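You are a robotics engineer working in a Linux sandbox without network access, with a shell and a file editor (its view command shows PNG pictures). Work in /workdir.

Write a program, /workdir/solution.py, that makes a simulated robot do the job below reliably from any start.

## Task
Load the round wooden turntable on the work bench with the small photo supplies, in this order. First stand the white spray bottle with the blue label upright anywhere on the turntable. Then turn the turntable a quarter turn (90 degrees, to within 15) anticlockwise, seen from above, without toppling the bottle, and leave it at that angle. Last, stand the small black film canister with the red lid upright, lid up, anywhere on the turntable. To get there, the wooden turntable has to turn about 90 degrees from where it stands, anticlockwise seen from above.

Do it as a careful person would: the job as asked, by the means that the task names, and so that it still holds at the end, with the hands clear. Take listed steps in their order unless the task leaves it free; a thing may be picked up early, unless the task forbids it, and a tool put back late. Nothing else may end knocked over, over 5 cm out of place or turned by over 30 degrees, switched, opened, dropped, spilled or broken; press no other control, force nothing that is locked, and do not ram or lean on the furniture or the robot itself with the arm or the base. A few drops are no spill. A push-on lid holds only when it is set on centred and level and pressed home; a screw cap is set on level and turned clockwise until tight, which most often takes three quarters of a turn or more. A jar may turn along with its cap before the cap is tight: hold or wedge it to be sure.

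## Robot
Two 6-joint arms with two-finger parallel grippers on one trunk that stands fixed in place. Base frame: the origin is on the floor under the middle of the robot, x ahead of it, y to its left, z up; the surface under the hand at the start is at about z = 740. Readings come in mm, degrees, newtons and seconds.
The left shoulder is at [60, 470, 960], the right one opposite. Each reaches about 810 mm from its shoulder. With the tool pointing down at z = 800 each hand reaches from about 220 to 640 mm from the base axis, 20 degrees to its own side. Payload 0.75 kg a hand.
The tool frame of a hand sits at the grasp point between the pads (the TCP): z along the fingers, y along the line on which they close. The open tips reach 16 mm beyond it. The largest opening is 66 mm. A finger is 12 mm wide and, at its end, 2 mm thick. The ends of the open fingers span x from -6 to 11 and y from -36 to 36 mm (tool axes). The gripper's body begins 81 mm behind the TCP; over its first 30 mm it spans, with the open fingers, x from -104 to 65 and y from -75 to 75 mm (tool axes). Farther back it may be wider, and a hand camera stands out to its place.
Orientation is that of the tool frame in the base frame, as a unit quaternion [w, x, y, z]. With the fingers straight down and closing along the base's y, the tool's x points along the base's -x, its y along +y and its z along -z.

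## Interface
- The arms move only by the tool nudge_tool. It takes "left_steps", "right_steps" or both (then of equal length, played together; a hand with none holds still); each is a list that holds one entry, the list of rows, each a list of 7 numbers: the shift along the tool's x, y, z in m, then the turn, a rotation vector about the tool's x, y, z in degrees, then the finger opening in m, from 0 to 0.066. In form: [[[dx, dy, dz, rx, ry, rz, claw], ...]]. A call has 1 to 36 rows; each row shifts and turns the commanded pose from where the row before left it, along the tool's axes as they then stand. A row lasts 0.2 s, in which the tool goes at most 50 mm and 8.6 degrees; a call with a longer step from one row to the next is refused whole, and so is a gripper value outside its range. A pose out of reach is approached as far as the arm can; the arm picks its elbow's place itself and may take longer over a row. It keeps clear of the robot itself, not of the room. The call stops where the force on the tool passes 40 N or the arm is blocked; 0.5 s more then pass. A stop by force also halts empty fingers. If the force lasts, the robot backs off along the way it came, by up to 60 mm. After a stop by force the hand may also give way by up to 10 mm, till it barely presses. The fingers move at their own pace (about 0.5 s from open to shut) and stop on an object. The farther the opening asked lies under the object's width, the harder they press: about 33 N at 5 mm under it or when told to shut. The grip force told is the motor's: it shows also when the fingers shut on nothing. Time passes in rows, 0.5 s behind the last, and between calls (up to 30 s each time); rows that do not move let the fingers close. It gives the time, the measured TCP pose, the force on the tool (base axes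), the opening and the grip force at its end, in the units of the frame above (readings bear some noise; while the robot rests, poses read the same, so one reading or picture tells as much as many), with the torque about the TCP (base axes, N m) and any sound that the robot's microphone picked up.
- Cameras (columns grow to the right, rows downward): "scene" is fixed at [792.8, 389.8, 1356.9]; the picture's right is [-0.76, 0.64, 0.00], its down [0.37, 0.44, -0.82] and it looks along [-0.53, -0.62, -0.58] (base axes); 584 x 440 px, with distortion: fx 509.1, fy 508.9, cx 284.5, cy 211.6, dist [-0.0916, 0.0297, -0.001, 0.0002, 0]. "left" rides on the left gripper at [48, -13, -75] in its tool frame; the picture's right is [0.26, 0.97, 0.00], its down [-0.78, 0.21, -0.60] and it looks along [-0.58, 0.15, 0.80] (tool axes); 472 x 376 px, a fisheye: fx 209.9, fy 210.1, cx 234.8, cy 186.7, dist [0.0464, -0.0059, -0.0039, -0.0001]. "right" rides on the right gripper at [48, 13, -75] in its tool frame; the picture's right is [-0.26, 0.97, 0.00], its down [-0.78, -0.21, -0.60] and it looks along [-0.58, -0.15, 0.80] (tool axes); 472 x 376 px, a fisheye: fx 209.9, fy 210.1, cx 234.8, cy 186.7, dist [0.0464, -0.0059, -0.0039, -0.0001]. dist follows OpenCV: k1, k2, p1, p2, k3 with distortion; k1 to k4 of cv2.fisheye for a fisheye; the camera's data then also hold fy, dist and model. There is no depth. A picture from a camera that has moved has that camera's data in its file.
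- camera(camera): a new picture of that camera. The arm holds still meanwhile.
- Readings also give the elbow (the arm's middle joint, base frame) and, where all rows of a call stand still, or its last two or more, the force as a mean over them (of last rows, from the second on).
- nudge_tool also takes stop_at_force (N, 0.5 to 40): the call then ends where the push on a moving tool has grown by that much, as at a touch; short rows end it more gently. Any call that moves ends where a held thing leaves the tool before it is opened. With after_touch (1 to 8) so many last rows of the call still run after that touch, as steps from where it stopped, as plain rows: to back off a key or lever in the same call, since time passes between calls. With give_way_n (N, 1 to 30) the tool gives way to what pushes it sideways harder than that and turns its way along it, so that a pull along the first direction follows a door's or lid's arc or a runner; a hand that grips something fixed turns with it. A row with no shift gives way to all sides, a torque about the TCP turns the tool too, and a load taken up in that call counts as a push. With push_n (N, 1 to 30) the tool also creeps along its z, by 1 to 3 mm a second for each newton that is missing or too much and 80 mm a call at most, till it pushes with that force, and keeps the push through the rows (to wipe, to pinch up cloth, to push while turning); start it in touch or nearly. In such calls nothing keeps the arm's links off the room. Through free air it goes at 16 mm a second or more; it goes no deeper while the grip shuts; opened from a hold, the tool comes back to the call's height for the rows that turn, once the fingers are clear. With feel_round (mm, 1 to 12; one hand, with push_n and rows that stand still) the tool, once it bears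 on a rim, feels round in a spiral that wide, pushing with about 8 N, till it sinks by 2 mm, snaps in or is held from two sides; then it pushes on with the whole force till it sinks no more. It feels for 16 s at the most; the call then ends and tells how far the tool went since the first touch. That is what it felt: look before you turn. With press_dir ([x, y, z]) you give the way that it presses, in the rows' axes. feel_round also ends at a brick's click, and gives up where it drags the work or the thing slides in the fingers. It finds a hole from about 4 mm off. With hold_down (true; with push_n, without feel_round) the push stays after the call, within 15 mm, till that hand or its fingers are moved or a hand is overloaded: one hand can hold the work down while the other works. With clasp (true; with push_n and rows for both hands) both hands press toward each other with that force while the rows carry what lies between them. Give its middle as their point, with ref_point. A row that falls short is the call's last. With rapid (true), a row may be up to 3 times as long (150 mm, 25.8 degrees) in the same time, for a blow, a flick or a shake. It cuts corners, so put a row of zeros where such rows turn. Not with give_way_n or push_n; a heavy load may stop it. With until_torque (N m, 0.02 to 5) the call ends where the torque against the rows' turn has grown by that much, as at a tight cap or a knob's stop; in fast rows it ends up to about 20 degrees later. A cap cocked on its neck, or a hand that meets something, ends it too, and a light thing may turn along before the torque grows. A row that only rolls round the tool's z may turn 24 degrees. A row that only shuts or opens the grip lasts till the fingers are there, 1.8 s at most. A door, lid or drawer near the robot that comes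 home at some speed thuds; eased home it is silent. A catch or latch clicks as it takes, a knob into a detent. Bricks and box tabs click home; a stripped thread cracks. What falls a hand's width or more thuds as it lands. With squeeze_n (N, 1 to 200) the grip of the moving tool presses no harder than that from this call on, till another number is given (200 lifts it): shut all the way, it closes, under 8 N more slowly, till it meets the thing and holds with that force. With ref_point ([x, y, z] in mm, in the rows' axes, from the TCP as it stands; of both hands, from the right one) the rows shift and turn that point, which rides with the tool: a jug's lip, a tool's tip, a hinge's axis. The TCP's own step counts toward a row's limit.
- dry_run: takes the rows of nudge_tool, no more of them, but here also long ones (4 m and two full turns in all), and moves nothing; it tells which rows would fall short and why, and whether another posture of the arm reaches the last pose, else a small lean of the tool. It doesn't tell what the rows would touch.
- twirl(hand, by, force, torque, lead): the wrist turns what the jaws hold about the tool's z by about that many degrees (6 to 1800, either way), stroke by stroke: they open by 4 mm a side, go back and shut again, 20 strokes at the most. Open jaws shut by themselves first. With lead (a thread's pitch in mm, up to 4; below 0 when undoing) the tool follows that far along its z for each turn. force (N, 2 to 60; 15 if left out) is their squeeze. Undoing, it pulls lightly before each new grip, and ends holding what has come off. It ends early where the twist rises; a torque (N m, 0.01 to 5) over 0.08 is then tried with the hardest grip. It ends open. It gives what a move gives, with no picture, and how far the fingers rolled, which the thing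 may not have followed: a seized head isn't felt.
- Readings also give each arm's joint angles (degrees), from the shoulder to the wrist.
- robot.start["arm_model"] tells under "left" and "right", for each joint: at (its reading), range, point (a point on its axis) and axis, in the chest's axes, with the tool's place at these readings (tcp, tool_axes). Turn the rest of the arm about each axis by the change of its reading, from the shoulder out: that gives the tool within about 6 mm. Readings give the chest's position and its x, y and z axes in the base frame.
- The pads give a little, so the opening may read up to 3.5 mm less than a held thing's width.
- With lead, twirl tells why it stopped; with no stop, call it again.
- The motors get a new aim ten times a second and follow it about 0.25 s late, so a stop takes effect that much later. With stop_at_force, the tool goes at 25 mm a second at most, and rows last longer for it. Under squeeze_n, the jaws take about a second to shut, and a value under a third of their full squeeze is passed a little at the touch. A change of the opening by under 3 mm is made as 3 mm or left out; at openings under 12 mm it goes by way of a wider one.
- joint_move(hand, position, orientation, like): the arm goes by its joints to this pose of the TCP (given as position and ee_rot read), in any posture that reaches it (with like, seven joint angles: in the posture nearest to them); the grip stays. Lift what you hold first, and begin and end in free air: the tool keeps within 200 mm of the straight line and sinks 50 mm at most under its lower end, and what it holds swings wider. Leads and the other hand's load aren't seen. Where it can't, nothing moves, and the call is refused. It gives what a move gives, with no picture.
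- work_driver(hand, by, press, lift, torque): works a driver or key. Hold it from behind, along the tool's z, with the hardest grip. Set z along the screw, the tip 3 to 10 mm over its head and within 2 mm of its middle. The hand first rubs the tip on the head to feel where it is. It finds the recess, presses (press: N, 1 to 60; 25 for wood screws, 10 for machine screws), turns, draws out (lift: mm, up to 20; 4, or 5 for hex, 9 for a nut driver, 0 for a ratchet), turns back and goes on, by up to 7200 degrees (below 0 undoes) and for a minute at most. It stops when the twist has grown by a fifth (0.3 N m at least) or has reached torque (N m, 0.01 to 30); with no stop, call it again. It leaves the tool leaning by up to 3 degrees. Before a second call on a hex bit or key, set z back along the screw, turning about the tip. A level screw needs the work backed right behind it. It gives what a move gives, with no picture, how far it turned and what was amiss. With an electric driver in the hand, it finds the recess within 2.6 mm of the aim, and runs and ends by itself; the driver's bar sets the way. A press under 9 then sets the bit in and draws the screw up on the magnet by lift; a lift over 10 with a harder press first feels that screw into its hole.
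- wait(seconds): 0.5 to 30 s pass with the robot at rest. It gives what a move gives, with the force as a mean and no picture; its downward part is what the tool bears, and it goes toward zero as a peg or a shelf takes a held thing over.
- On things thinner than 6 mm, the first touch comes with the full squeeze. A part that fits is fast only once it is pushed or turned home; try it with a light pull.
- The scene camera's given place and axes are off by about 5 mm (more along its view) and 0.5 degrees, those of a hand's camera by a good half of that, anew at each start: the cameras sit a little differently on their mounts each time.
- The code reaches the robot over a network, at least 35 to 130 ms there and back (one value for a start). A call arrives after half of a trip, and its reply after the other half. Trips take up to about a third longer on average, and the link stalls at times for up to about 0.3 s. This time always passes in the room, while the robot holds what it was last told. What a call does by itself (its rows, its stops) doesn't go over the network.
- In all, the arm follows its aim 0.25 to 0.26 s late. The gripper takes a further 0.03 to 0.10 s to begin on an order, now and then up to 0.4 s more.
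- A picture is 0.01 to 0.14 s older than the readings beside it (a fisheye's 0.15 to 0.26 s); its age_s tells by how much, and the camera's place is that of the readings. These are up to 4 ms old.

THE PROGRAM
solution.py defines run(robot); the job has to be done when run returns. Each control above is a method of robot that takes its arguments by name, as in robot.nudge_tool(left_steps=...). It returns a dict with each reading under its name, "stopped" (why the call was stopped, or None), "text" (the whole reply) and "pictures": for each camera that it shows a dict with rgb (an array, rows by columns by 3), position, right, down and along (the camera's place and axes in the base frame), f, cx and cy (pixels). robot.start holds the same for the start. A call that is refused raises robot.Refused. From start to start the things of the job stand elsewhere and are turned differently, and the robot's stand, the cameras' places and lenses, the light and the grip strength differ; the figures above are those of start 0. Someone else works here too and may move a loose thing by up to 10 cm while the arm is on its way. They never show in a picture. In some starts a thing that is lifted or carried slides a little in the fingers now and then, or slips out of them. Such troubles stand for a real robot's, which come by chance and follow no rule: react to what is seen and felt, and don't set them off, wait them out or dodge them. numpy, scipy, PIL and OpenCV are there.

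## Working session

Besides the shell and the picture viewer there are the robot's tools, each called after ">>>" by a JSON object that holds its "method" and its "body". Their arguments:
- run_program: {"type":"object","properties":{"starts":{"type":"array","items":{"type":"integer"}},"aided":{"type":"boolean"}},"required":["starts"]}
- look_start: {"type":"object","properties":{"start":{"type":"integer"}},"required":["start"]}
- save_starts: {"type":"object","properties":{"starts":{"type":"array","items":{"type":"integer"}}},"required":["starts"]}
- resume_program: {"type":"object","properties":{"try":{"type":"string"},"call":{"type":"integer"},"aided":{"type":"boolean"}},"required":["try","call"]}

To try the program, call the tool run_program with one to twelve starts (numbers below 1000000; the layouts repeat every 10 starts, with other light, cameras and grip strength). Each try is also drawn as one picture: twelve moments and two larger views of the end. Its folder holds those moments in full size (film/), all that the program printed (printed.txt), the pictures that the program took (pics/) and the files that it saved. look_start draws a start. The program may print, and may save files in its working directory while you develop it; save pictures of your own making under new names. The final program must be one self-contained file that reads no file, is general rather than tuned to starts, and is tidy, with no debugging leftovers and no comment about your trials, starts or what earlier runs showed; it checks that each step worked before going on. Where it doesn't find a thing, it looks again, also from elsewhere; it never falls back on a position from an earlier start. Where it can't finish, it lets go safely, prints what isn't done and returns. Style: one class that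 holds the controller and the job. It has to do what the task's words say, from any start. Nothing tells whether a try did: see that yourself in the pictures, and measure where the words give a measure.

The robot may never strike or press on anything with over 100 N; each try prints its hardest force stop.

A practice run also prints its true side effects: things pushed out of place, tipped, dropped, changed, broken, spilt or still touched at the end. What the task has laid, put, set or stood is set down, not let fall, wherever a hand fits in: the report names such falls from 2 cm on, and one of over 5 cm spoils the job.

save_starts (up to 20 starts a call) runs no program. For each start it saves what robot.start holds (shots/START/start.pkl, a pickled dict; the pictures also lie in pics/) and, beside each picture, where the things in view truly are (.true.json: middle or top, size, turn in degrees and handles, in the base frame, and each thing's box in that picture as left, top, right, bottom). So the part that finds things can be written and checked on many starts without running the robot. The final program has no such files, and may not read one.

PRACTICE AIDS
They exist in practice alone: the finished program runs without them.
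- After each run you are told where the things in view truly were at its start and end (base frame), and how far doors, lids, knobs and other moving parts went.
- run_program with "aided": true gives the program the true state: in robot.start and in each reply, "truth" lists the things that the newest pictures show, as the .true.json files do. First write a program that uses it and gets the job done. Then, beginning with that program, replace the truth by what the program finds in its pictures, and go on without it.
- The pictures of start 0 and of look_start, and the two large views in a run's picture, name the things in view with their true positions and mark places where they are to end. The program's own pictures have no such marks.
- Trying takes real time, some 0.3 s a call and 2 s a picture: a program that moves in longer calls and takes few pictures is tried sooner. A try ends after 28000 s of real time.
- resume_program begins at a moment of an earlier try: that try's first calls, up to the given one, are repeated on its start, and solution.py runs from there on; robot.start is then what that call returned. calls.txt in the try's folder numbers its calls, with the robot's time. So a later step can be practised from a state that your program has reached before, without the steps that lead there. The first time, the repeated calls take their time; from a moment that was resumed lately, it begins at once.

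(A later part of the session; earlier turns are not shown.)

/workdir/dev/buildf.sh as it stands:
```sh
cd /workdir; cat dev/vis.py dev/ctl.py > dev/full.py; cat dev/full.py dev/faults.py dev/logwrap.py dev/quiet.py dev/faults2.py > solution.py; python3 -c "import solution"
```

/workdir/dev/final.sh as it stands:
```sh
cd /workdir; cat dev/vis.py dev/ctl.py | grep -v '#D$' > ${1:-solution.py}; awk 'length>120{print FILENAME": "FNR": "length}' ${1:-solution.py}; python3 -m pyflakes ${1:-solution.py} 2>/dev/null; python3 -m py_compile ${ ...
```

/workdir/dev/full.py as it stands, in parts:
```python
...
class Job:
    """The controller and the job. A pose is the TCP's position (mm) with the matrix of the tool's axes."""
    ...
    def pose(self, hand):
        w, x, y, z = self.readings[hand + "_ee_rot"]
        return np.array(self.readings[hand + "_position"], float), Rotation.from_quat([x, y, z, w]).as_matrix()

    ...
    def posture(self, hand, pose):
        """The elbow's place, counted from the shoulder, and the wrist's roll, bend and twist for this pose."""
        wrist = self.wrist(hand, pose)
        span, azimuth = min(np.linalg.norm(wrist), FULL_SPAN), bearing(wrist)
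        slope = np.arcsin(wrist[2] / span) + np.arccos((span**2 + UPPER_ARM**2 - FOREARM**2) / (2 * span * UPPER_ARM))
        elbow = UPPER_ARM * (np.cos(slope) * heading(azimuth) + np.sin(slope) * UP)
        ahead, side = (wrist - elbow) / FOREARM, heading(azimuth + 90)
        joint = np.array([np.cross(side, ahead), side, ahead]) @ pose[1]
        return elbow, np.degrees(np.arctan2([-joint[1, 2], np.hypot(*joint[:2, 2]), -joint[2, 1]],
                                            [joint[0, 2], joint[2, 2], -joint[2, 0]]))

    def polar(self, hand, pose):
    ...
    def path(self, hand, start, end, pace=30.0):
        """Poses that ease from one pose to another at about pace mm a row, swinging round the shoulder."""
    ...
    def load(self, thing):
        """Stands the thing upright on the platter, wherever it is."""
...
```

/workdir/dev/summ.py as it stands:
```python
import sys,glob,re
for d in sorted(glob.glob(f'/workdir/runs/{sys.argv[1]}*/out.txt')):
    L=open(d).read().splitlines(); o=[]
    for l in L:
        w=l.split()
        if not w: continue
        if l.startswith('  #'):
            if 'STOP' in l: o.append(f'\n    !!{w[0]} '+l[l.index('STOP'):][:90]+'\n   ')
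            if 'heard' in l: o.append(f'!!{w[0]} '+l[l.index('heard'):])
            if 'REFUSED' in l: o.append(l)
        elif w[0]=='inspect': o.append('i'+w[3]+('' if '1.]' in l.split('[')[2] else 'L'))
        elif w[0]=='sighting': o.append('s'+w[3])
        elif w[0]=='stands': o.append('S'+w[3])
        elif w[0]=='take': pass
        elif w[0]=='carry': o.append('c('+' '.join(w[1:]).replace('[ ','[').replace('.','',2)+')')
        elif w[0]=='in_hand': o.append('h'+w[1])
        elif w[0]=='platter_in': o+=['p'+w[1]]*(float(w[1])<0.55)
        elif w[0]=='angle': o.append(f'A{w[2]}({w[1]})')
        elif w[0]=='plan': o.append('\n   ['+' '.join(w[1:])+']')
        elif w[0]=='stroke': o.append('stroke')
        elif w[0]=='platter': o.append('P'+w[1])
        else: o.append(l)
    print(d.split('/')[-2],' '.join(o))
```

```bash
cd /workdir; cat > dev/jm.py <<'E'
import sys, glob, pickle, numpy as np
for d in sorted(glob.glob('runs/'+sys.argv[1]+'*')):
    try: L = pickle.load(open(glob.glob(d+'/**/log.pkl', recursive=True)[0],'rb'))
    except Exception as e: print(d, e); continue
    cur = dict(L[0][1]); n=0; f=0
    for i,(name,r,k) in enumerate(L):
        if name=='joint_move':
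            h=k['hand']; a=np.array(cur[h+'_joint angles']); b=np.array(r[h+'_joint angles'])
            n+=1
            if np.abs(a-b).max()>30 or len(sys.argv)>2:
                f+=1
                print(d, i, h, 'before',a.round(), 'like', np.round(k['like']), 'after', b.round(), 'dt', round(r['clock']-cur['clock'],1))
                if len(sys.argv)>3: print(r['text'][:400])
        cur.update(r)
    print(d, n, f)
E
python3 dev/jm.py 017; python3 dev/jm.py 016; python3 dev/jm.py 015; python3 dev/jm.py 014;  python3 dev/jm.py 013; python3 - <<'E'
import pickle
s=pickle.load(open('/workdir/shots/1/start.pkl','rb'))
for h in ('left','right'):
    print(h, s['arm_model'][h])
E
```

```text
runs/017_start131 53 right before [ 56.  -7.   0. 124. -50.  47.  83.] like [ 56.  -7.   0. 124.  51.  48. -83.] after [ 56.  -7.   0. 124. 130. -48. -96.] dt 4.3
runs/017_start131 3 1
runs/017_start132 75 right before [ 60.   4.   0. 112. -49.  47.  80.] like [ 60.   4.   0. 112.  49.  47. -80.] after [  59.    3.    0.  112.  131.  -47. -100.] dt 4.3
runs/017_start132 111 right before [  49.   28.    0.   77.  174.  -34. -174.] like [49. 28.  0. 77.  5. 35. -5.] after [49. 28.  0. 76. -5. 35.  5.] dt 4.3
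runs/017_start132 7 2
runs/017_start133 114 right before [ 13.  39.   0.  58.  45.  80. -88.] like [ 13.  39.   0.  58. -45.  81.  88.] after [  13.   39.    0.   58. -135.  -81.   92.] dt 4.3
runs/017_start133 5 1
runs/017_start135 5 0
runs/017_start139 46 right before [ 56.  22.   0.  86. -43.  48.  67.] like [ 56.  22.   0.  86.  42.  48. -67.] after [  57.   21.    0.   86.  137.  -48. -113.] dt 4.3
runs/017_start139 50 right before [  45.   20.    0.   78.  175.  -56. -173.] like [45. 20.  0. 78.  5. 56. -7.] after [46. 20.  0. 78. -4. 57.  7.] dt 4.3
runs/017_start139 128 right before [  19.    7.    0.  116.   76.   46. -106.] like [ 19.   7.   0. 116. -76.  47. 105.] after [  19.    7.    0.  116. -104.  -46.   74.] dt 4.4
runs/017_start139 8 3
runs/016_start130 4 0
runs/016_start131 5 0
runs/016_start132 10 0
runs/016_start133 3 0
runs/016_start134 4 0
runs/016_start135 6 0
runs/016_start136 1 0
runs/016_start137 1 0
runs/016_start138 5 0
runs/016_start139 7 0
runs/015_start101 3 0
runs/015_start120 4 0
runs/015_start121 4 0
runs/015_start122 3 0
runs/015_start123 3 0
runs/015_start124 3 0
runs/015_start125 3 0
runs/015_start126 4 0
runs/015_start127 3 0
runs/015_start128 3 0
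runs/015_start13 4 0
runs/015_start19 4 0
runs/014_start100 5 0
runs/014_start101 4 0
runs/014_start102 4 0
runs/014_start103 3 0
runs/014_start104 4 0
runs/014_start105 3 0
runs/014_start106 4 0
runs/014_start107 4 0
runs/014_start108 3 0
runs/014_start109 3 0
runs/014_start113 3 0
runs/014_start119 3 0
runs/013_start12 4 0
runs/013_start13 4 0
runs/013_start19 4 0
runs/013_start20 3 0
runs/013_start23 4 0
runs/013_start29 3 0
left {'at': [54.83, 31.58, 0.0, 50.86, -0.03, 98.46, 54.67], 'range': [[-175.0, 175.0], [-104.0, 70.0], [0.0, 0.0], [2.0, 178.0], [-175.0, 175.0], [-105.0, 126.0], [-175.0, 175.0]], 'point': [[60.0, 470.0, -48.0], [60.0, 470.0, 0.0], [60.0, 470.0, 0.0], [179.7, 300.1, 224.4], [293.9, 138.1, 250.7], [351.0, 57.0, 263.9], [350.1, 58.4, 159.2]], 'axis': [[0.0, 0.0, -1.0], [0.8174, 0.576, 0.0], [0.0, 0.0, 0.0], [0.8174, 0.576, 0.0], [-0.571, 0.8103, -0.1316], [0.8174, 0.5761, 0.0005], [0.0085, -0.013, 0.9999]], 'slides': [False, False, False, False, False, False, False], 'tcp': [349.4, 59.6, 64.2], 'tool_axes': [[-1.0, 0.0019, 0.0078], [0.002, 0.9999, 0.013], [-0.0077, 0.013, -0.9999]]}
right {'at': [18.69, 3.07, 0.0, 88.3, 0.09, 89.18, 18.62], 'range': [[-175.0, 175.0], [-104.0, 70.0], [0.0, 0.0], [2.0, 178.0], [-175.0, 175.0], [-105.0, 126.0], [-175.0, 175.0]], 'point': [[60.0, -470.0, -48.1], [60.0, -470.0, 0.0], [60.0, -470.0, 0.0], [131.6, -445.8, 296.4], [321.0, -381.7, 291.6], [415.7, -349.7, 289.2], [414.7, -349.8, 184.5]], 'axis': [[0.0, 0.0, 1.0], [-0.3205, 0.9473, 0.0], [0.0, 0.0, 0.0], [-0.3205, 0.9473, 0.0], [0.947, 0.3204, -0.024], [-0.3205, 0.9473, 0.0015], [-0.0096, -0.0016, -1.0]], 'slides': [False, False, False, False, False, False, False], 'tcp': [413.8, -350.0, 89.5], 'tool_axes': [[-1.0, -0.0004, 0.0088], [-0.0004, 1.0, -0.0016],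 [-0.0088, -0.0016, -1.0]]}
```

```bash
cd /workdir; python3 - <<'E'
s=open('dev/ctl.py').read()
old='''        return elbow, np.degrees(np.arctan2([-joint[1, 2], np.hypot(*joint[:2, 2]), -joint[2, 1]],
                                            [joint[0, 2], joint[2, 2], -joint[2, 0]]))
'''
new='''        mirror = -1 if hand == "left" else 1
        return elbow, np.degrees(np.arctan2([mirror * joint[1, 2], np.hypot(*joint[:2, 2]), mirror * joint[2, 1]],
                                            [joint[0, 2], joint[2, 2], -joint[2, 0]]))
'''
assert old in s
open('dev/ctl.py','w').write(s.replace(old,new))
E
sh dev/buildf.sh; cat > dev/t14.py <<'E'
import sys, glob, pickle, numpy as np, types
sys.path.insert(0,'dev')
import full
errs={'left':[], 'right':[]}
for d in sorted(glob.glob('runs/01[456]*')):
    L = pickle.load(open(glob.glob(d+'/**/log.pkl', recursive=True)[0],'rb'))
    J = full.Job(types.SimpleNamespace(start=L[0][1]))
    for name,r,k in L:
        J.readings.update(r)
        for h in full.HANDS:
            j=np.array(J.readings[h+'_joint angles'][4:])
            if j[1]>15: errs[h].append(J.posture(h,J.pose(h))[1]-j)
for h in errs:
    e=np.abs(errs[h]); print(h,len(e), np.percentile(e,[50,99,100],axis=0).round(1))
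E
python3 dev/t14.py; cat dev/faults.py dev/faults2.py
```

```text
left 3675 [[0.1 0.1 0.1]
 [0.3 0.2 0.4]
 [0.7 0.3 0.7]]
right 3718 [[0.1 0.1 0.1]
 [0.5 0.2 0.5]
 [0.9 1.6 0.9]]


# dev only: injected faults, chosen by layout (bottle x); (thing, stage)
MODES = {661: ("C", "lift"), 655: ("B", "lift"), 592: ("B", "across"), 346: ("C", "lift"), 628: ("C", "across"),
         479: ("BC", "moved"), 613: ("B", "across"), 414: ("BC", "lift"), 621: ("BC", "moved2"), 387: ("B", "lift")}
MODES = {k: ("BC", "moved2" if k in (661, 655, 592, 613) else "moved") for k in MODES}
_Job = Job


class Job(_Job):
    def __init__(self, robot):
        super().__init__(robot)
        self.mode = MODES[_LAYOUT[0]]; self.fired = set(); print("MODE", self.mode)

    def follow(self, hand, poses):
        k = {32.0: "B", 23.0: "C"}.get(self.claw[hand])
        if k and k in self.mode[0] and k not in self.fired and len(poses) > 2:
            lateral = apart(poses[-1][0], self.aim[hand][0]) > 50
            if (self.mode[1] == "lift" and lateral) or (self.mode[1] == "across" and lateral):
                self.fired.add(k); n = 1 if self.mode[1] == "lift" else int(len(poses) * 0.4)
                super().follow(hand, poses[:n]); g = self.claw[hand]; self.claw[hand] = g + 16; print("DROP")
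                super().follow(hand, poses[n:n + 2] if n > 1 else poses[:1] * 2); self.claw[hand] = g
                super().follow(hand, [self.aim[hand]])
                return False
        return super().follow(hand, poses)

    def sightings(self, thing):
        for f in super().sightings(thing):
            k = "BC"[thing is CANISTER]
            if self.mode[1].startswith("moved") and k not in self.fired:
                self.fired.add(k); print("SHIFT")
                f.middle = f.middle + ([-98, 0, 0] if self.mode[1] == "moved2" else [60, 78, 0] if k == "B" else [-40, -88, 0])
            yield f


_run3 = run
_LAYOUT = []


def run(robot):
    _LAYOUT.append(int(round(next(t for t in robot.start["truth"] if t["name"] == "lens cleaner spray")["centre"][0])))
    _run3(robot)
```

>>> {"method": "run_program", "body": {"starts": [131,132,133,135,139], "aided": true}}

```text
start 131: the program ran to its end; ended at 252 s after 144 calls; force stops 0; side effects: none; picture: runs/018_start131/film.png
truly, at the start (base frame, mm): lens cleaner spray middle [655.0, -112.0, 801.0], turned 24.0 degrees; turntable platter top [477.0, -194.0, 773.0], turned -135.0 degrees; wooden turntable middle [477.0, -195.0, 763.0], turned to -0.0 degrees (shut 0.0, open 360.0); film canister middle [327.0, -352.0, 765.0], turned -135.0 degrees; film canister lid middle [327.0, -352.0, 791.0], turned -135.0 degrees; wide-angle lens front cap middle [318.0, -576.0, 841.0], turned -115.0 degrees; wide-angle lens focus ring middle [318.0, -576.0, 804.0], turned to 0.0 degrees (shut 0.0, open 120.0); wide-angle lens middle [318.0, -576.0, 792.0], turned -115.0 degrees; lens cleaner pump head middle [655.0, -112.0, 875.0], slid to -0.0 (shut 0.0, open 5.0); clear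 uv filter middle [488.0, -495.0, 743.0], turned -125.0 degrees; rear lens cap middle [318.0, -576.0, 747.0], turned -115.0 degrees; reportage lens front cap middle [334.0, -687.0, 829.0], turned -127.0 degrees; left cupboard door middle [610.0, -695.0, 990.0], turned to 0.0 degrees (shut 0.0, open 125.0); reportage lens focus ring middle [334.0, -687.0, 799.0], turned to 0.0 degrees (shut 0.0, open 120.0); reportage lens middle [334.0, -687.0, 786.0], turned -127.0 degrees; ultra-wide lens front cap middle [219.0, -672.0, 799.0], turned -160.0 degrees
truly, at the end (base frame, mm): lens cleaner spray middle [505.0, -231.0, 834.0], turned 146.0 degrees; turntable platter top [477.0, -194.0, 773.0], turned -47.0 degrees; wooden turntable middle [477.0, -194.0, 763.0], turned to 88.3 degrees (shut 0.0, open 360.0); film canister middle [378.0, -248.0, 798.0], turned -131.0 degrees; film canister lid middle [378.0, -248.0, 824.0], turned -131.0 degrees; wide-angle lens front cap middle [318.0, -576.0, 841.0], turned -115.0 degrees; lens cleaner pump head middle [505.0, -231.0, 908.0], slid to -0.0 (shut 0.0, open 5.0); wide-angle lens focus ring middle [318.0, -576.0, 804.0], turned to 0.0 degrees (shut 0.0, open 120.0); wide-angle lens middle [318.0, -576.0, 792.0], turned -115.0 degrees; rear lens cap middle [318.0, -576.0, 747.0], turned -115.0 degrees; clear uv filter middle [488.0, -495.0, 743.0], turned -125.0 degrees; reportage lens front cap middle [334.0, -687.0, 829.0], turned -127.0 degrees; reportage lens focus ring middle [334.0, -687.0, 799.0], turned to 0.0 degrees (shut 0.0, open 120.0); ultra-wide lens front cap middle [219.0, -672.0, 799.0], turned -160.0 degrees; reportage lens middle [334.0, -687.0, 786.0], turned -127.0 degrees; ultra-wide lens focus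 ring middle [219.0, -672.0, 787.0], turned to 0.0 degrees (shut 0.0, open 120.0)
truly, parts that move: wooden turntable turns from 0 (shut) to 360 (open) degrees: -0 at the start, -1.1 to 88.4 on the way, 88.3 at the end; wide-angle lens focus ring turns from 0 (shut) to 120 (open) degrees: 0 at the start, 0 to 0 on the way, 0 at the end; lens cleaner pump head slides from 0 (shut) to 5 (open) mm: -0 at the start, -0 to -0 on the way, -0 at the end; left cupboard door turns from 0 (shut) to 125 (open) degrees: 0 at the start, 0 to 0 on the way, 0 at the end; reportage lens focus ring turns from 0 (shut) to 120 (open) degrees: 0 at the start, 0 to 0 on the way, 0 at the end; grey filter case lid turns from 0 (shut) to 125 (open) degrees: -0 at the start, -0 to -0 on the way, -0 at the end; ultra-wide lens focus ring turns from 0 (shut) to 120 (open) degrees: 0 at the start, 0 to 0 on the way, 0 at the end; ultra-wide lens aperture ring turns from 0 (shut) to 51 (open) degrees: 0 at the start, 0 to 0 on the way, 0 at the end

start 132: the program ran to its end; ended at 159 s after 112 calls; force stops 0; side effects: none; picture: runs/018_start132/film.png
truly, at the start (base frame, mm): lens cleaner spray middle [592.0, 420.0, 801.0], turned -170.0 degrees; turntable platter top [575.0, 150.0, 773.0], turned -90.0 degrees; wooden turntable middle [575.0, 150.0, 763.0], turned to -0.0 degrees (shut 0.0, open 360.0); film canister middle [580.0, -155.0, 765.0], turned -90.0 degrees; lens cleaner pump head middle [592.0, 420.0, 875.0], slid to -0.0 (shut 0.0, open 5.0); film canister lid middle [580.0, -155.0, 791.0], turned -90.0 degrees; dust brush middle [550.0, 600.0, 756.0], turned -90.0 degrees
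truly, at the end (base frame, mm): lens cleaner spray middle [597.0, 150.0, 834.0], turned -109.0 degrees; turntable platter top [575.0, 150.0, 773.0], turned -3.0 degrees; wooden turntable middle [575.0, 150.0, 763.0], turned to 87.4 degrees (shut 0.0, open 360.0); film canister middle [536.0, 57.0, 798.0], turned -54.0 degrees; lens cleaner pump head middle [597.0, 150.0, 908.0], slid to -0.0 (shut 0.0, open 5.0); dust brush middle [550.0, 600.0, 756.0], turned -90.0 degrees; film canister lid middle [536.0, 57.0, 824.0], turned -54.0 degrees
truly, parts that move: wooden turntable turns from 0 (shut) to 360 (open) degrees: -0 at the start, -1.2 to 87.7 on the way, 87.4 at the end; lens cleaner pump head slides from 0 (shut) to 5 (open) mm: -0 at the start, -0 to -0 on the way, -0 at the end; grey filter case lid turns from 0 (shut) to 125 (open) degrees: -0 at the start, -0 to -0 on the way, -0 at the end; wide-angle lens focus ring turns from 0 (shut) to 120 (open) degrees: 0 at the start, 0 to 0 on the way, 0 at the end; ultra-wide lens focus ring turns from 0 (shut) to 120 (open) degrees: 0 at the start, 0 to 0 on the way, 0 at the end; ultra-wide lens aperture ring turns from 0 (shut) to 51 (open) degrees: 0 at the start, 0 to 0 on the way, 0 at the end; wide-angle lens focus switch slides from 0 (shut) to 5 (open) mm: 0 at the start, 0 to 0 on the way, 0 at the end

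start 133: the program ran to its end; ended at 188 s after 119 calls; force stops 0; side effects: none; picture: runs/018_start133/film.png
truly, at the start (base frame, mm): lens cleaner spray middle [346.0, 307.0, 801.0], turned 81.0 degrees; turntable platter top [548.0, -18.0, 773.0], turned -45.0 degrees; wooden turntable middle [548.0, -18.0, 763.0], turned to -0.0 degrees (shut 0.0, open 360.0); film canister middle [684.0, -147.0, 765.0], turned -45.0 degrees; lens cleaner pump head middle [346.0, 307.0, 875.0], slid to -0.0 (shut 0.0, open 5.0); dust brush middle [212.0, 283.0, 756.0], turned -45.0 degrees; lens cloth middle [542.0, 327.0, 743.0], its own corners [[417.0, 314.0, 744.0], [555.0, 202.0, 743.0], [668.0, 340.0, 745.0], [529.0, 454.0, 743.0]], 100% lying open; drying dish middle [375.0, 474.0, 761.0], turned -45.0 degrees
truly, at the end (base frame, mm): lens cleaner spray middle [546.0, -47.0, 834.0], turned -176.0 degrees; turntable platter top [548.0, -18.0, 773.0], turned 44.0 degrees; wooden turntable middle [548.0, -18.0, 763.0], turned to 89.2 degrees (shut 0.0, open 360.0); film canister middle [497.0, -115.0, 798.0], turned -23.0 degrees; drying dish middle [375.0, 474.0, 761.0], turned -45.0 degrees; dust brush middle [212.0, 283.0, 756.0], turned -45.0 degrees; lens cloth middle [542.0, 327.0, 743.0], its own corners [[417.0, 314.0, 744.0], [555.0, 202.0, 743.0], [668.0, 340.0, 745.0], [529.0, 454.0, 743.0]], 100% lying open; silica gel jar middle [502.0, 615.0, 792.0], turned -30.0 degrees; film canister lid middle [497.0, -115.0, 824.0], turned -23.0 degrees; lens cleaner pump head middle [546.0, -47.0, 908.0], slid to -0.0 (shut 0.0, open 5.0)
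truly, parts that move: wooden turntable turns from 0 (shut) to 360 (open) degrees: -0 at the start, -1.1 to 90.8 on the way, 89.2 at the end; lens cleaner pump head slides from 0 (shut) to 5 (open) mm: -0 at the start, -0 to -0 on the way, -0 at the end; grey filter case lid turns from 0 (shut) to 125 (open) degrees: -0 at the start, -0 to -0 on the way, -0 at the end; wide-angle lens focus ring turns from 0 (shut) to 120 (open) degrees: 0 at the start, 0 to 0 on the way, 0 at the end; ultra-wide lens focus ring turns from 0 (shut) to 120 (open) degrees: 0 at the start, 0 to 0 on the way, 0 at the end; wide-angle lens focus switch slides from 0 (shut) to 5 (open) mm: 0 at the start, 0 to 0 on the way, 0 at the end

start 135: the program ran to its end; ended at 146 s after 111 calls; force stops 0; side effects: none; picture: runs/018_start135/film.png
truly, at the start (base frame, mm): lens cleaner spray middle [479.0, 327.0, 801.0], turned -69.0 degrees; turntable platter top [525.0, 100.0, 773.0], turned -90.0 degrees; wooden turntable middle [525.0, 100.0, 763.0], turned to -0.0 degrees (shut 0.0, open 360.0); film canister middle [502.0, -150.0, 765.0], turned -90.0 degrees; lens cleaner pump head middle [479.0, 327.0, 875.0], slid to -0.0 (shut 0.0, open 5.0); film canister lid middle [502.0, -150.0, 791.0], turned -90.0 degrees; dust brush middle [500.0, 550.0, 756.0], turned -90.0 degrees; wide-angle lens front cap middle [682.0, -282.0, 841.0], turned -70.0 degrees
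truly, at the end (base frame, mm): lens cleaner spray middle [554.0, 91.0, 834.0], turned 10.0 degrees; turntable platter top [525.0, 100.0, 773.0], turned -5.0 degrees; wooden turntable middle [525.0, 100.0, 763.0], turned to 85.1 degrees (shut 0.0, open 360.0); film canister middle [446.0, 42.0, 798.0], turned -62.0 degrees; dust brush middle [500.0, 550.0, 756.0], turned -90.0 degrees; lens cleaner pump head middle [554.0, 91.0, 908.0], slid to -0.0 (shut 0.0, open 5.0); wide-angle lens front cap middle [682.0, -282.0, 841.0], turned -70.0 degrees; ultra-wide lens front cap middle [680.0, -420.0, 799.0], turned -115.0 degrees; ultra-wide lens focus ring middle [680.0, -420.0, 787.0], turned to 0.0 degrees (shut 0.0, open 120.0); film canister lid middle [446.0, 42.0, 824.0], turned -62.0 degrees; wide-angle lens focus ring middle [682.0, -282.0, 804.0], turned to 0.0 degrees (shut 0.0, open 120.0); ultra-wide lens middle [680.0, -420.0, 771.0], turned -115.0 degrees; wide-angle lens middle [682.0, -282.0, 792.0], turned -70.0 degrees; ultra-wide lens aperture ring middle [680.0, -420.0, 760.0], turned to 0.0 degrees (shut 0.0, open 51.0); rear lens cap middle [680.0, -420.0, 747.0], turned -115.0 degrees
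truly, parts that move: wooden turntable turns from 0 (shut) to 360 (open) degrees: -0 at the start, -0 to 85.9 on the way, 85.1 at the end; lens cleaner pump head slides from 0 (shut) to 5 (open) mm: -0 at the start, -0 to -0 on the way, -0 at the end; wide-angle lens focus ring turns from 0 (shut) to 120 (open) degrees: 0 at the start, 0 to 0 on the way, 0 at the end; grey filter case lid turns from 0 (shut) to 125 (open) degrees: -0 at the start, -0 to -0 on the way, -0 at the end; reportage lens focus ring turns from 0 (shut) to 120 (open) degrees: 0 at the start, 0 to 0 on the way, 0 at the end; ultra-wide lens focus ring turns from 0 (shut) to 120 (open) degrees: 0 at the start, 0 to 0 on the way, 0 at the end; ultra-wide lens aperture ring turns from 0 (shut) to 51 (open) degrees: 0 at the start, 0 to 0 on the way, 0 at the end; wide-angle lens focus switch slides from 0 (shut) to 5 (open) mm: 0 at the start, 0 to 0 on the way, 0 at the end

start 139: the program ran to its end; ended at 193 s after 129 calls; force stops 0; side effects: none; picture: runs/018_start139/film.png
truly, at the start (base frame, mm): lens cleaner spray middle [387.0, 157.0, 801.0], turned 33.0 degrees; turntable platter top [548.0, -18.0, 773.0], turned -45.0 degrees; wooden turntable middle [548.0, -18.0, 763.0], turned to -0.0 degrees (shut 0.0, open 360.0); film canister middle [703.0, -165.0, 765.0], turned -45.0 degrees; lens cleaner pump head middle [387.0, 157.0, 875.0], slid to -0.0 (shut 0.0, open 5.0); dust brush middle [212.0, 283.0, 756.0], turned -45.0 degrees; lens cloth middle [542.0, 327.0, 743.0], its own corners [[417.0, 314.0, 744.0], [555.0, 202.0, 743.0], [668.0, 340.0, 745.0], [529.0, 454.0, 743.0]], 100% lying open; drying dish middle [375.0, 474.0, 761.0],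 turned -45.0 degrees; film canister lid middle [703.0, -165.0, 791.0], turned -45.0 degrees
truly, at the end (base frame, mm): lens cleaner spray middle [589.0, -20.0, 834.0], turned 61.0 degrees; turntable platter top [548.0, -18.0, 773.0], turned 44.0 degrees; wooden turntable middle [548.0, -18.0, 763.0], turned to 89.0 degrees (shut 0.0, open 360.0); film canister middle [476.0, -78.0, 798.0], turned -19.0 degrees; drying dish middle [375.0, 474.0, 761.0], turned -45.0 degrees; dust brush middle [212.0, 283.0, 756.0], turned -45.0 degrees; silica gel jar lid middle [502.0, 615.0, 840.0], turned -30.0 degrees; lens cloth middle [542.0, 327.0, 743.0], its own corners [[417.0, 314.0, 744.0], [555.0, 202.0, 743.0], [668.0, 340.0, 745.0], [529.0, 454.0, 743.0]], 100% lying open; silica gel jar middle [502.0, 615.0, 792.0], turned -30.0 degrees; film canister lid middle [476.0, -78.0, 824.0], turned -19.0 degrees
truly, parts that move: wooden turntable turns from 0 (shut) to 360 (open) degrees: -0 at the start, -1.3 to 89.3 on the way, 89 at the end; lens cleaner pump head slides from 0 (shut) to 5 (open) mm: -0 at the start, -0 to -0 on the way, -0 at the end; grey filter case lid turns from 0 (shut) to 125 (open) degrees: -0 at the start, -0 to -0 on the way, -0 at the end; wide-angle lens focus ring turns from 0 (shut) to 120 (open) degrees: 0 at the start, 0 to 0 on the way, 0 at the end; ultra-wide lens focus ring turns from 0 (shut) to 120 (open) degrees: 0 at the start, 0 to 0 on the way, 0 at the end
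```

```bash
cd /workdir; python3 dev/jm.py 018; grep -c "STOP\|REFUSED" runs/018*/out.txt; grep "STOP\|REFUSED" runs/018*/out.txt | cut -c1-220; python3 dev/summ.py 018 | tr -s ' ' | cut -c1-600; cp dev/ctl.py dev/ctl_v6.py; cp dev/vis.py dev/vis_v6.py
```

```text
runs/018_start131 9 0
runs/018_start132 7 0
runs/018_start133 5 0
runs/018_start135 5 0
runs/018_start139 7 0
runs/018_start131/out.txt:0
runs/018_start132/out.txt:0
runs/018_start133/out.txt:0
runs/018_start135/out.txt:0
runs/018_start139/out.txt:0
018_start131 MODE ('BC', 'moved2') s0.52 SHIFT 
 [right 35 0 74 66.0 2.9] i0.62 i0.58L 
 [right 45 -10 58 66.0 2.7] i0.44 i0.48L s0.51 
 [left 40 30 66 66.0 9.2] i0.06 i0.12L s0.4 s0.39 s0.7 s0.69 s0.51 s0.51 s0.7 s0.68 s0.75 
 [right 40 0 66 66.0 2.2] i0.6 i0.54L i0.62 i0.58 c([-12 -28] 29 24 1.7) h0.68/64 h0.67/66 h0.32/68 i0.73 A0.0(0.79) stroke A82.5(0.71) stroke A89.0(0.83) S i0.77 s0.71 SHIFT 
 [right -20 -40 34 66.0 13.5] i0.81 
 [right 30 30 34 66.0 2.5] i0.78 i0.85 i0.84 c([-79 -53] 30 24 0.8) h0.67/34 h0.64/34 h0.86/34 i0.71 A88.5(0.72) S i0.78 S i0.62 i0.47L Done.
018_start132 MODE ('BC', 'moved2') s0.73 SHIFT 
 [left 45 -30 58 66.0 3.2] i0.7 
 [left 30 0 82 66.0 2.6] i0.81 i0.81 i0.72 c([8 -29] 0 24 0.0) h0.95/82 h0.94/82 h0.83/82 i0.84 A0.0(0.74) stroke A87.0(0.67) S i0.66 i0.45L s0.84 SHIFT 
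 [right 45 -30 34 66.0 7.9] i0.88 
 [right 45 -20 34 66.0 7.5] i0.9 i0.9 i0.89 c([-30 -104] 0 24 5.4) h0.98/34 h0.93/34 h0.89/34 i0.8 A87.0(0.62) S i0.63 i0.45L S i0.78 Done.
018_start133 MODE ('BC', 'moved') s0.71 SHIFT 
 [left 40 -40 66 66.0 5.6] i0.67 i0.5L 
 [left 35 -30 74 66.0 6.1] i0.76 i0.78 i0.72 c([-31 0] 0 24 2.4) h0.78/74 h0.75/74 h0.72/74 i0.82 A0.0(0.72) stroke A89.0(0.68) S i0.48 i0.41L i0.49 i0.42L i0.85 s0.67 SHIFT 
 [right 30 0 34 66.0 0.3] i0.84 
 [right 60 20 52 50.0 22.6] i0.89 i0.86 i0.89 c([-40 -94] 29 24 4.9) h0.95/50 h0.97/52 h0.83/52 i0.89 A89.0(0.65) S i0.55 i0.45L S i0.35 i0.35L i0.33 i0.36L i0.63 i0.23L Done.
018_start135 MODE ('BC', 'moved') s0.63 SHIFT 
 [left 45 -20 58 66.0 3.0] i0.7 
 [left 30 -20 82 66.0 3.6] i0.75 i0.78 i0.74 c([6 -29] 0 24 0.0) h0.95/82 h0.93/82 h0.87/82 i0.79 A5.5(0.78) stroke A85.5(0.78) S i0.73 s0.74 SHIFT 
 [right 30 -30 34 66.0 1.5] i0.91 
 [right 30 -10 34 66.0 0.7] i0.91 i0.91 i0.92 c([-58 -75] 0 24 0.0) h0.98/34 h0.97/34 h0.88/34 i0.79 A85.0(0.64) S i0.72 S i0.65 i0.66L Done.
018_start139 MODE ('BC', 'moved') s0.73 SHIFT 
 [left 45 -40 58 66.0 3.8] i0.57 i0.5L 
 [right 45 10 66 66.0 3.6] i0.82 i0.76 i0.78 c([-1 -30] -29 24 1.9) h0.89/66 h0.82/66 h0.70/66 i0.73 A0.0(0.83) stroke A81.0(0.8) stroke A89.5(0.82) S i0.77 s0.76 SHIFT 
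 [right 30 0 34 66.0 0.0] i0.84 
 [right 60 20 52 50.0 11.4] i0.84 i0.87 i0.88 c([-69 -66] 29 24 0.8) h0.96/52 h0.99/52 h0.96/52 i0.87 A89.0(0.76) S i0.78 S i0.67 i0.56L Done.
```

```bash
cd /workdir; sh dev/final.sh; cat dev/vis.py | grep -v '#D$'
```

```text
"""Stands the spray bottle on the turntable, turns that a quarter turn anticlockwise, then adds the film canister.

The three things are found by fitting their outlines to the pictures: roughly with the scene camera, then from close
by with a hand's camera. The turntable is led round by the fingertips, and its angle is read from its wood grain.
Lengths are in mm and angles in degrees, in the base frame unless said otherwise.
"""
from functools import lru_cache
from itertools import product
from types import SimpleNamespace as Record

import cv2
import numpy as np
from scipy.ndimage import gaussian_filter1d, maximum_filter1d
from scipy.spatial import cKDTree
from scipy.spatial.transform import Rotation

UP = np.array([0.0, 0.0, 1.0])
BENCH_Z = 740.0
PLATTER_Z = BENCH_Z + 33.0
LIGHT, WARM, RED = range(3)
SCAN_PITCH = 50.0
LEANS = [(0, 0), (4.5, 0), (2.25, 3.9), (-2.25, 3.9), (-4.5, 0), (-2.25, -3.9), (2.25, -3.9)]


# ---------------------------------------------------------------- geometry

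def unit(vector):
    return vector / np.linalg.norm(vector, axis=-1, keepdims=True)


def rotation(degrees):
    """The matrix of a rotation vector."""
    return Rotation.from_rotvec(degrees, degrees=True).as_matrix()


def heading(degrees):
    return np.array([np.cos(np.radians(degrees)), np.sin(np.radians(degrees)), 0.0])


def bearing(vector):
    return np.degrees(np.arctan2(vector[1], vector[0]))


def apart(a, b):
    """Distance as seen from above."""
    return np.hypot(a[..., 0] - b[0], a[..., 1] - b[1])


def at_height(point, height):
    return np.array([point[0], point[1], height])


LYING = [heading(angle) for angle in range(0, 360, 15)]


# ---------------------------------------------------------------- the things

def ramp(value, low, high):
    """-1 at or below low, +1 at or above high, linear in between."""
    return np.clip(2.0 * (value - low) / (high - low) - 1.0, -1.0, 1.0)


def bottle_tone(inner, outer, height):
    """White plastic and blue label are both colder than the wood round them."""
    colder = ramp(outer[..., WARM] - inner[..., WARM], -0.12, 0.12)
    lighter = ramp(inner[..., LIGHT] - outer[..., LIGHT], -0.3, 0.3)
    return np.where(outer[..., WARM] > -0.15, colder, lighter) * 0.5 + ramp(-inner[..., WARM], 0.0, 0.16) * 0.5


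def canister_tone(inner, outer, height):
    """A red lid on a black body."""
    lid = ramp(inner[..., RED] - np.maximum(outer[..., RED], 0.1), 0.0, 0.25)
    body = ramp(outer[..., LIGHT] - inner[..., LIGHT], 0.0, 0.5)
    return np.where(height > 45.0, lid, body)


def platter_tone(inner, outer, height):
    """Red-brown wood, warmer than the bench and the floor."""
    return ramp(inner[..., WARM] + inner[..., RED] - outer[..., WARM] - outer[..., RED], -0.15, 0.25) * 0.5 \
        + ramp(inner[..., WARM] + inner[..., RED], -0.1, 0.2) * 0.5


def contrast_tone(inner, outer, height):
    """Any change of colour will do: between the fingers, a thing lies partly in their shadow."""
    return ramp(np.abs(inner - outer) @ np.array([1.0, 2.0, 2.0]), -0.1, 0.5)


def solid(name, profile, tone, **more):
    """A solid of revolution, from (height, radius) pairs listed from its foot up."""
    rings = [profile[0]]
    for a, b in zip(profile, profile[1:]):
        rings += list(np.linspace(a, b, int((b[0] - a[0]) / 10) + 2)[1:])
    rings = np.array(rings, float)
    return Record(name=name, rings=rings, height=rings[-1, 0], radius=rings[:, 1].max(), tone=tone, **more)


BOTTLE = solid("spray bottle", [(0, 20), (93.5, 20), (103.5, 11), (104, 13.5), (121, 13.5), (121.5, 3),
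                                (127, 3), (127.5, 8.5), (143, 8.5)], bottle_tone,
               grip=32.0, grip_heights=(58, 66, 74, 82))
CANISTER = solid("film canister", [(0, 15), (45.5, 15.5), (46, 17), (52, 17)], canister_tone,
                 grip=23.0, grip_heights=(34, 40, 46, 52))
PLATTER = solid("turntable", [(13, 161), (17, 165), (29, 165), (33, 161)], platter_tone)


def colourless(thing):
    return Record(**{**vars(thing), "tone": contrast_tone})


def upright(found):
    return found.axis[2] > 0.5


# ---------------------------------------------------------------- pictures

def project(view, points):
    """Pixels of points in the base frame."""
    x, y, z = np.moveaxis((points - view.eye) @ view.axes.T, -1, 0)
    k = view.dist
    if view.fisheye:
        off_axis = np.maximum(np.hypot(x, y), 1e-9)
        a = np.minimum(np.arctan2(off_axis, z), 1.6)
        gain = a * (1 + k[0] * a**2 + k[1] * a**4 + k[2] * a**6 + k[3] * a**8) / off_axis
        u, v = x * gain, y * gain
    else:
        x, y = x / np.maximum(z, 50.0), y / np.maximum(z, 50.0)
        r2 = np.minimum(x * x + y * y, 1.2)
        gain = 1 + k[0] * r2 + k[1] * r2**2 + k[4] * r2**3
        u = x * gain + 2 * k[2] * x * y + k[3] * (r2 + 2 * x * x)
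        v = y * gain + k[2] * (r2 + 2 * y * y) + 2 * k[3] * x * y
    return np.stack([u, v], -1) * view.focal + view.centre


def sample(image, pixels):
    """Bilinear values of an image at a 2-D array of pixels; zero outside it."""
    return cv2.remap(image, pixels.astype(np.float32), None, cv2.INTER_LINEAR)


def edge_map(rgb):
    """Crisp edges as the cosine and sine of twice their direction; soft shading gives nothing."""
    def slopes(sigma):
        smooth = cv2.GaussianBlur(rgb, (0, 0), sigma)
        return [cv2.Sobel(smooth, cv2.CV_32F, *order) / level @ mix for order in ((1, 0), (0, 1))]

    level = 8 * (cv2.GaussianBlur(rgb, (0, 0), 3.0) + 12.0)
    mix = np.array([[0.25, 0.5, 0.25], [1, 0, -1], [0.5, -1, 0.5]], np.float32).T
    (dx, dy), (soft_x, soft_y) = slopes(0.7), slopes(3.0)
    xx, yy, xy = (dx * dx).sum(2), (dy * dy).sum(2), (dx * dy).sum(2)
    energy = xx + yy + 1e-9
    crisp = np.clip(energy - (dx * soft_x + dy * soft_y).sum(2), 0, energy)
    weight = crisp / (0.5 * crisp + 0.5 * cv2.dilate(crisp, np.ones((3, 3))) + 0.012**2) / energy
    return np.dstack([(xx - yy) * weight, 2 * xy * weight])


def make_view(picture, pivot=None):
    """A picture with its camera model and the colour and edge maps that the searches use."""
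    view = Record(eye=np.array(picture["position"], float), rgb=picture["rgb"],
                  axes=np.array([picture["right"], picture["down"], picture["along"]], float),
                  focal=np.array([picture["f"], picture.get("fy", picture["f"])]),
                  centre=np.array([picture["cx"], picture["cy"]]),
                  dist=np.append(picture.get("dist", []), np.zeros(5)),
                  fisheye=picture.get("model") == "fisheye")
    view.pivot = view.eye if pivot is None else pivot
    view.lean_doubt, view.height_doubt = (0.1, 1.0) if pivot is None else (3.5, 5.0)
    rgb = np.asarray(picture["rgb"], np.float32)
    r, g, b = np.moveaxis(np.log(cv2.GaussianBlur(rgb, (0, 0), 0.7) + 12.0), -1, 0)
    colour = np.dstack([(r + 2 * g + b) / 4, r - b, r - 2 * g + b])
    view.clear = np.ones(rgb.shape[:2], np.float32)
    if view.fisheye:
        rows, cols = np.indices(rgb.shape[:2])
        view.clear[np.hypot(cols - view.centre[0], rows - view.centre[1]) > 0.49 * rgb.shape[1]] = 0
    grid = np.stack(np.meshgrid(np.arange(400, 850, 12.0), np.arange(-450, 450, 12.0), [BENCH_Z]), -1)[:, :, 0]
    pixels = project(view, grid)
    bench = sample(colour, pixels)[sample(view.clear, pixels) > 0.99]
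    if len(bench) < 50:
        bench = colour[view.clear > 0]
    bench = bench[bench[:, LIGHT] >= np.median(bench[:, LIGHT])]
    view.colour = colour - np.median(bench, axis=0)
    view.edges = edge_map(rgb)
    return view


# ---------------------------------------------------------------- finding things

def surface(thing, middle, axis):
    """Rings of points on the thing."""
    side = unit(np.cross(axis, [0.48, 0.6, 0.64]))
    angle = np.linspace(0, 2 * np.pi, 32 if thing.radius < 50 else 96, endpoint=False)[:, None]
    circle = np.cos(angle) * side + np.sin(angle) * np.cross(axis, side)
    height, radius = thing.rings.T[:, :, None, None]
    return middle + (height - thing.height / 2) * axis + radius * circle


def outline(view, thing, middle, axis, count):
    """Evenly spread points of the thing's silhouette, with their outward normals in the picture."""
    points = surface(thing, middle, axis)
    pixels = project(view, points)
    low, size = pixels.min((0, 1)), np.ptp(pixels, axis=(0, 1))
    zoom = 240.0 / size.max()
    drawn = np.round(((pixels - low) * zoom + 2) * 16).astype(np.int32)
    mask = np.zeros((245, 245), np.uint8)
    for i in range(len(drawn) - 1):
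        cv2.fillConvexPoly(mask, cv2.convexHull(drawn[i:i + 2].reshape(-1, 2)), 1, shift=4)
    border = max(cv2.findContours(mask, cv2.RETR_EXTERNAL, cv2.CHAIN_APPROX_NONE)[0], key=len)[:, 0]
    border = (border - 2.0) / zoom + low
    pick = np.linspace(0, len(border), count, endpoint=False).astype(int)
    along = gaussian_filter1d(border, 3.0, axis=0, order=1, mode="wrap")[pick] + 1e-9
    border = gaussian_filter1d(border, 1.5, axis=0, mode="wrap")[pick]
    nearest = cKDTree(pixels.reshape(-1, 2)).query(border)[1]
    return Record(pixels=border, normals=unit(along[:, ::-1] * [-1, 1]), points=points.reshape(-1, 3)[nearest],
                  heights=thing.rings[nearest // points.shape[1], 0],
                  width=2 * thing.radius * view.focal[0] / np.linalg.norm(middle - view.eye))


def evidence(view, thing, line, pixels):
    """How well each of the pixels (trials by outline points) suits its place on the outline, -1 to 1."""
    nx, ny = line.normals.T
    edge = sample(view.edges, pixels)
    edge = edge[..., 0] * (nx * nx - ny * ny) + edge[..., 1] * 2 * nx * ny
    step = line.normals * np.clip(0.1 * line.width, 2.0, 5.0)
    tone = thing.tone(sample(view.colour, pixels - step), sample(view.colour, pixels + step), line.heights)
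    return (0.6 * edge + 0.4 * tone) * sample(view.clear, pixels)


def leaned(view, lean, shift=0.0):
    """The view as it is if the camera leans (about x and y) and is shifted by this much from where it is read."""
    turn, pivot = rotation([lean[0], lean[1], 0.0]), view.pivot + shift
    eye = pivot + turn @ (view.eye - view.pivot)
    return Record(**{**vars(view), "axes": view.axes @ turn.T, "eye": eye, "pivot": pivot})


def scan(view, thing, spot, axis):
    """Slides the outline over a level square round the spot; gives the best score and its place."""
    pixel = project(view, spot + np.array([[0, 0, 0], [1, 0, 0], [0, 1, 0]]))
    if np.any(pixel[0] < -20) or np.any(pixel[0] > np.array(view.clear.shape[::-1]) + 20):
        return -1.0, spot
    line = outline(view, thing, spot, axis, 48)
    per_mm = pixel[1:] - pixel[0]
    counts = np.ceil(SCAN_PITCH * np.linalg.norm(per_mm, axis=1) / np.clip(0.07 * line.width, 1.3, 2.5)).astype(int)
    shifts = np.stack(np.meshgrid(*(SCAN_PITCH * np.linspace(-0.5, 0.5, n + 1) for n in counts)), -1).reshape(-1, 2)
    score = evidence(view, thing, line, line.pixels + (shifts @ per_mm)[:, None]).mean(1)
    return score.max(), spot + np.append(shifts[score.argmax()], 0)


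def fit(view, thing, middle, axis, lean):
    """Fits the thing's outline to the picture, from a guess.

    The unknowns are a shift (mm) and a turn (degrees) of the thing, which keeps its tilt, and the camera's lean.
    """
    spread = np.array([40, 40, view.height_doubt, 0.1, 0.1, 15, view.lean_doubt, view.lean_doubt])
    dice = np.random.default_rng(0)

    def seen_at(points, q):
        return project(leaned(view, q[6:]), points @ rotation(q[3:6]).T + middle + q[:3])

    def traced(q):
        return outline(leaned(view, q[6:]), thing, middle + q[:3], rotation(q[3:6]) @ axis, 120)

    def oddness(q):
        return 0.006 * ((q / spread) ** 2).sum(-1)

    q = np.append(np.zeros(6), lean)
    line = traced(q)
    for radius in np.geomspace(np.clip(0.15 * line.width, 1.5, 15.0), 0.2, 10):
        points = (line.points - middle - q[:3]) @ rotation(q[3:6])
        base = seen_at(points, q)
        slope = np.stack([((seen_at(points, q + 0.1 * e) - base) * line.normals).sum(1) / 0.1 for e in np.eye(8)], 1)
        pace = (4 * radius + 1) / 40
        table = evidence(view, thing, line, line.pixels + pace * np.arange(-40, 41)[:, None, None] * line.normals)
        table = maximum_filter1d(table, 1 + 2 * int(0.25 * radius / pace), axis=0)
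        table = gaussian_filter1d(table, 0.2 * radius / pace, axis=0)
        scatter = np.linalg.inv(slope.T @ slope / len(slope) * 4 / radius**2 + np.diag(1 / spread**2))
        trials = dice.standard_normal((2000, 8)) * np.linspace(0, 1, 2000)[:, None] ** 0.25
        trials = trials @ np.linalg.cholesky(scatter).T
        index = np.clip(np.round(trials @ slope.T / pace).astype(int) + 40, 0, 80)
        q = q + trials[np.argmax(np.take_along_axis(table, index, 0).mean(1) - oddness(q + trials))]
        line = traced(q)
    seen = sample(view.clear, line.pixels[None]).mean()
    score = evidence(view, thing, line, line.pixels[None]).mean() / max(seen, 0.75) - oddness(q)
    return Record(score=score, middle=middle + q[:3], axis=rotation(q[3:6]) @ axis, lean=q[6:], line=line)


def search(view, thing, poses, leans, keep=6):
    """Looks for the thing round each (middle, axis); gives the best fits, the likeliest first."""
    views = [(lean, leaned(view, lean)) for lean in leans]
    hits = [(*scan(seen, thing, middle, axis), axis, lean) for lean, seen in views for middle, axis in poses]
    picks = []
    for _, middle, axis, lean in sorted(hits, key=lambda hit: -hit[0]):
        if len(picks) < keep and all(np.linalg.norm(middle - m) > 12 or axis @ a < 0.5 for m, a, _ in picks):
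            picks.append((middle, axis, lean))
    return sorted((fit(view, thing, *pick) for pick in picks), key=lambda found: -found.score)


def spots_round(point, radius):
    """A grid of places in front of the robot, no farther than radius from the point."""
    steps = np.arange(-np.ceil(radius / SCAN_PITCH), np.ceil(radius / SCAN_PITCH) + 1) * SCAN_PITCH
    return [np.array([point[0] + x, point[1] + y, 0.0]) for x in steps for y in steps
            if np.hypot(x, y) <= radius + SCAN_PITCH / 2 and 170 < point[0] + x < 900]


def bands(view, thing, foot, axis):
    """How the colour changes from the thing's foot to its top on the side that faces the camera, as a unit vector."""
    side = unit(np.cross(axis, view.eye - foot))
    height, angle = np.meshgrid(np.arange(-6, thing.height + 6, 1.5), np.linspace(-0.9, 0.9, 25))
    radius = np.interp(height, *thing.rings.T)
    points = np.dstack([radius * np.cos(angle), radius * np.sin(angle), height])
    pixels = project(view, foot + points @ np.array([np.cross(side, axis), side, axis]))
    change = np.diff(cv2.GaussianBlur(sample(view.colour, pixels), (0, 0), sigmaX=2, sigmaY=6), axis=1)
    change *= cv2.erode(sample(view.clear, pixels), np.ones((1, 9)))[:, 1:, None]
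    return unit(np.tanh(change * [10, 60, 60]).ravel() + 1e-9)


def grain(view, centre):
    """The platter's wood grain as seen from straight above, 1.5 mm a pixel; zero where it is hidden."""
    x, y = np.meshgrid(*[1.5 * np.arange(-110, 111)] * 2)
    pixels = project(view, centre + np.dstack([x, y, np.full(x.shape, PLATTER.height / 2)]))
    colour = sample(view.colour, pixels)
    disc = (np.hypot(x, y) < PLATTER.radius - 12) & (sample(view.clear, pixels) > 0.99)
    wood = disc & (colour[..., WARM] + colour[..., RED] > -0.12) & (colour[..., RED] < 0.45)
    wood = cv2.erode(wood.astype(np.float32), np.ones((5, 5)))

    def mean(image, sigma):
        return cv2.GaussianBlur(image * wood, (0, 0), sigma) / (cv2.GaussianBlur(wood, (0, 0), sigma) + 1e-6)

    detail = mean(colour[..., LIGHT], 1.2) - mean(colour[..., LIGHT], 7.0)
    return wood * np.clip(detail / np.sqrt(mean(detail**2, 12.0) + 1e-4), -1.5, 1.5)


def grain_turn(before, after):
    """How alike two grain pictures are (0 to 1), and the anticlockwise angle that makes them so."""
    def likeness(angle):
        turned = cv2.warpAffine(before, cv2.getRotationMatrix2D((110, 110), -float(angle), 1), before.shape)
        return cv2.matchTemplate(after, turned[8:-8, 8:-8], cv2.TM_CCORR).max()

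    rough = max(np.arange(-135, 225, 3), key=likeness)
    angle = max(rough + np.arange(-2, 2.1, 0.5), key=likeness)
    return likeness(angle) / np.sqrt(((before**2).sum() + 500) * ((after**2).sum() + 500)), angle
```

```bash
cd /workdir; sh dev/final.sh; grep -n "print\|#D\|open(" solution.py; wc -l solution.py; md5sum solution.py
```

```text
994:        print("Not done: " + "; ".join(name for name, _ in steps) if steps else "Done.")
998 solution.py
b749c887aa07f8d9efeb71db88b37017  solution.py
```

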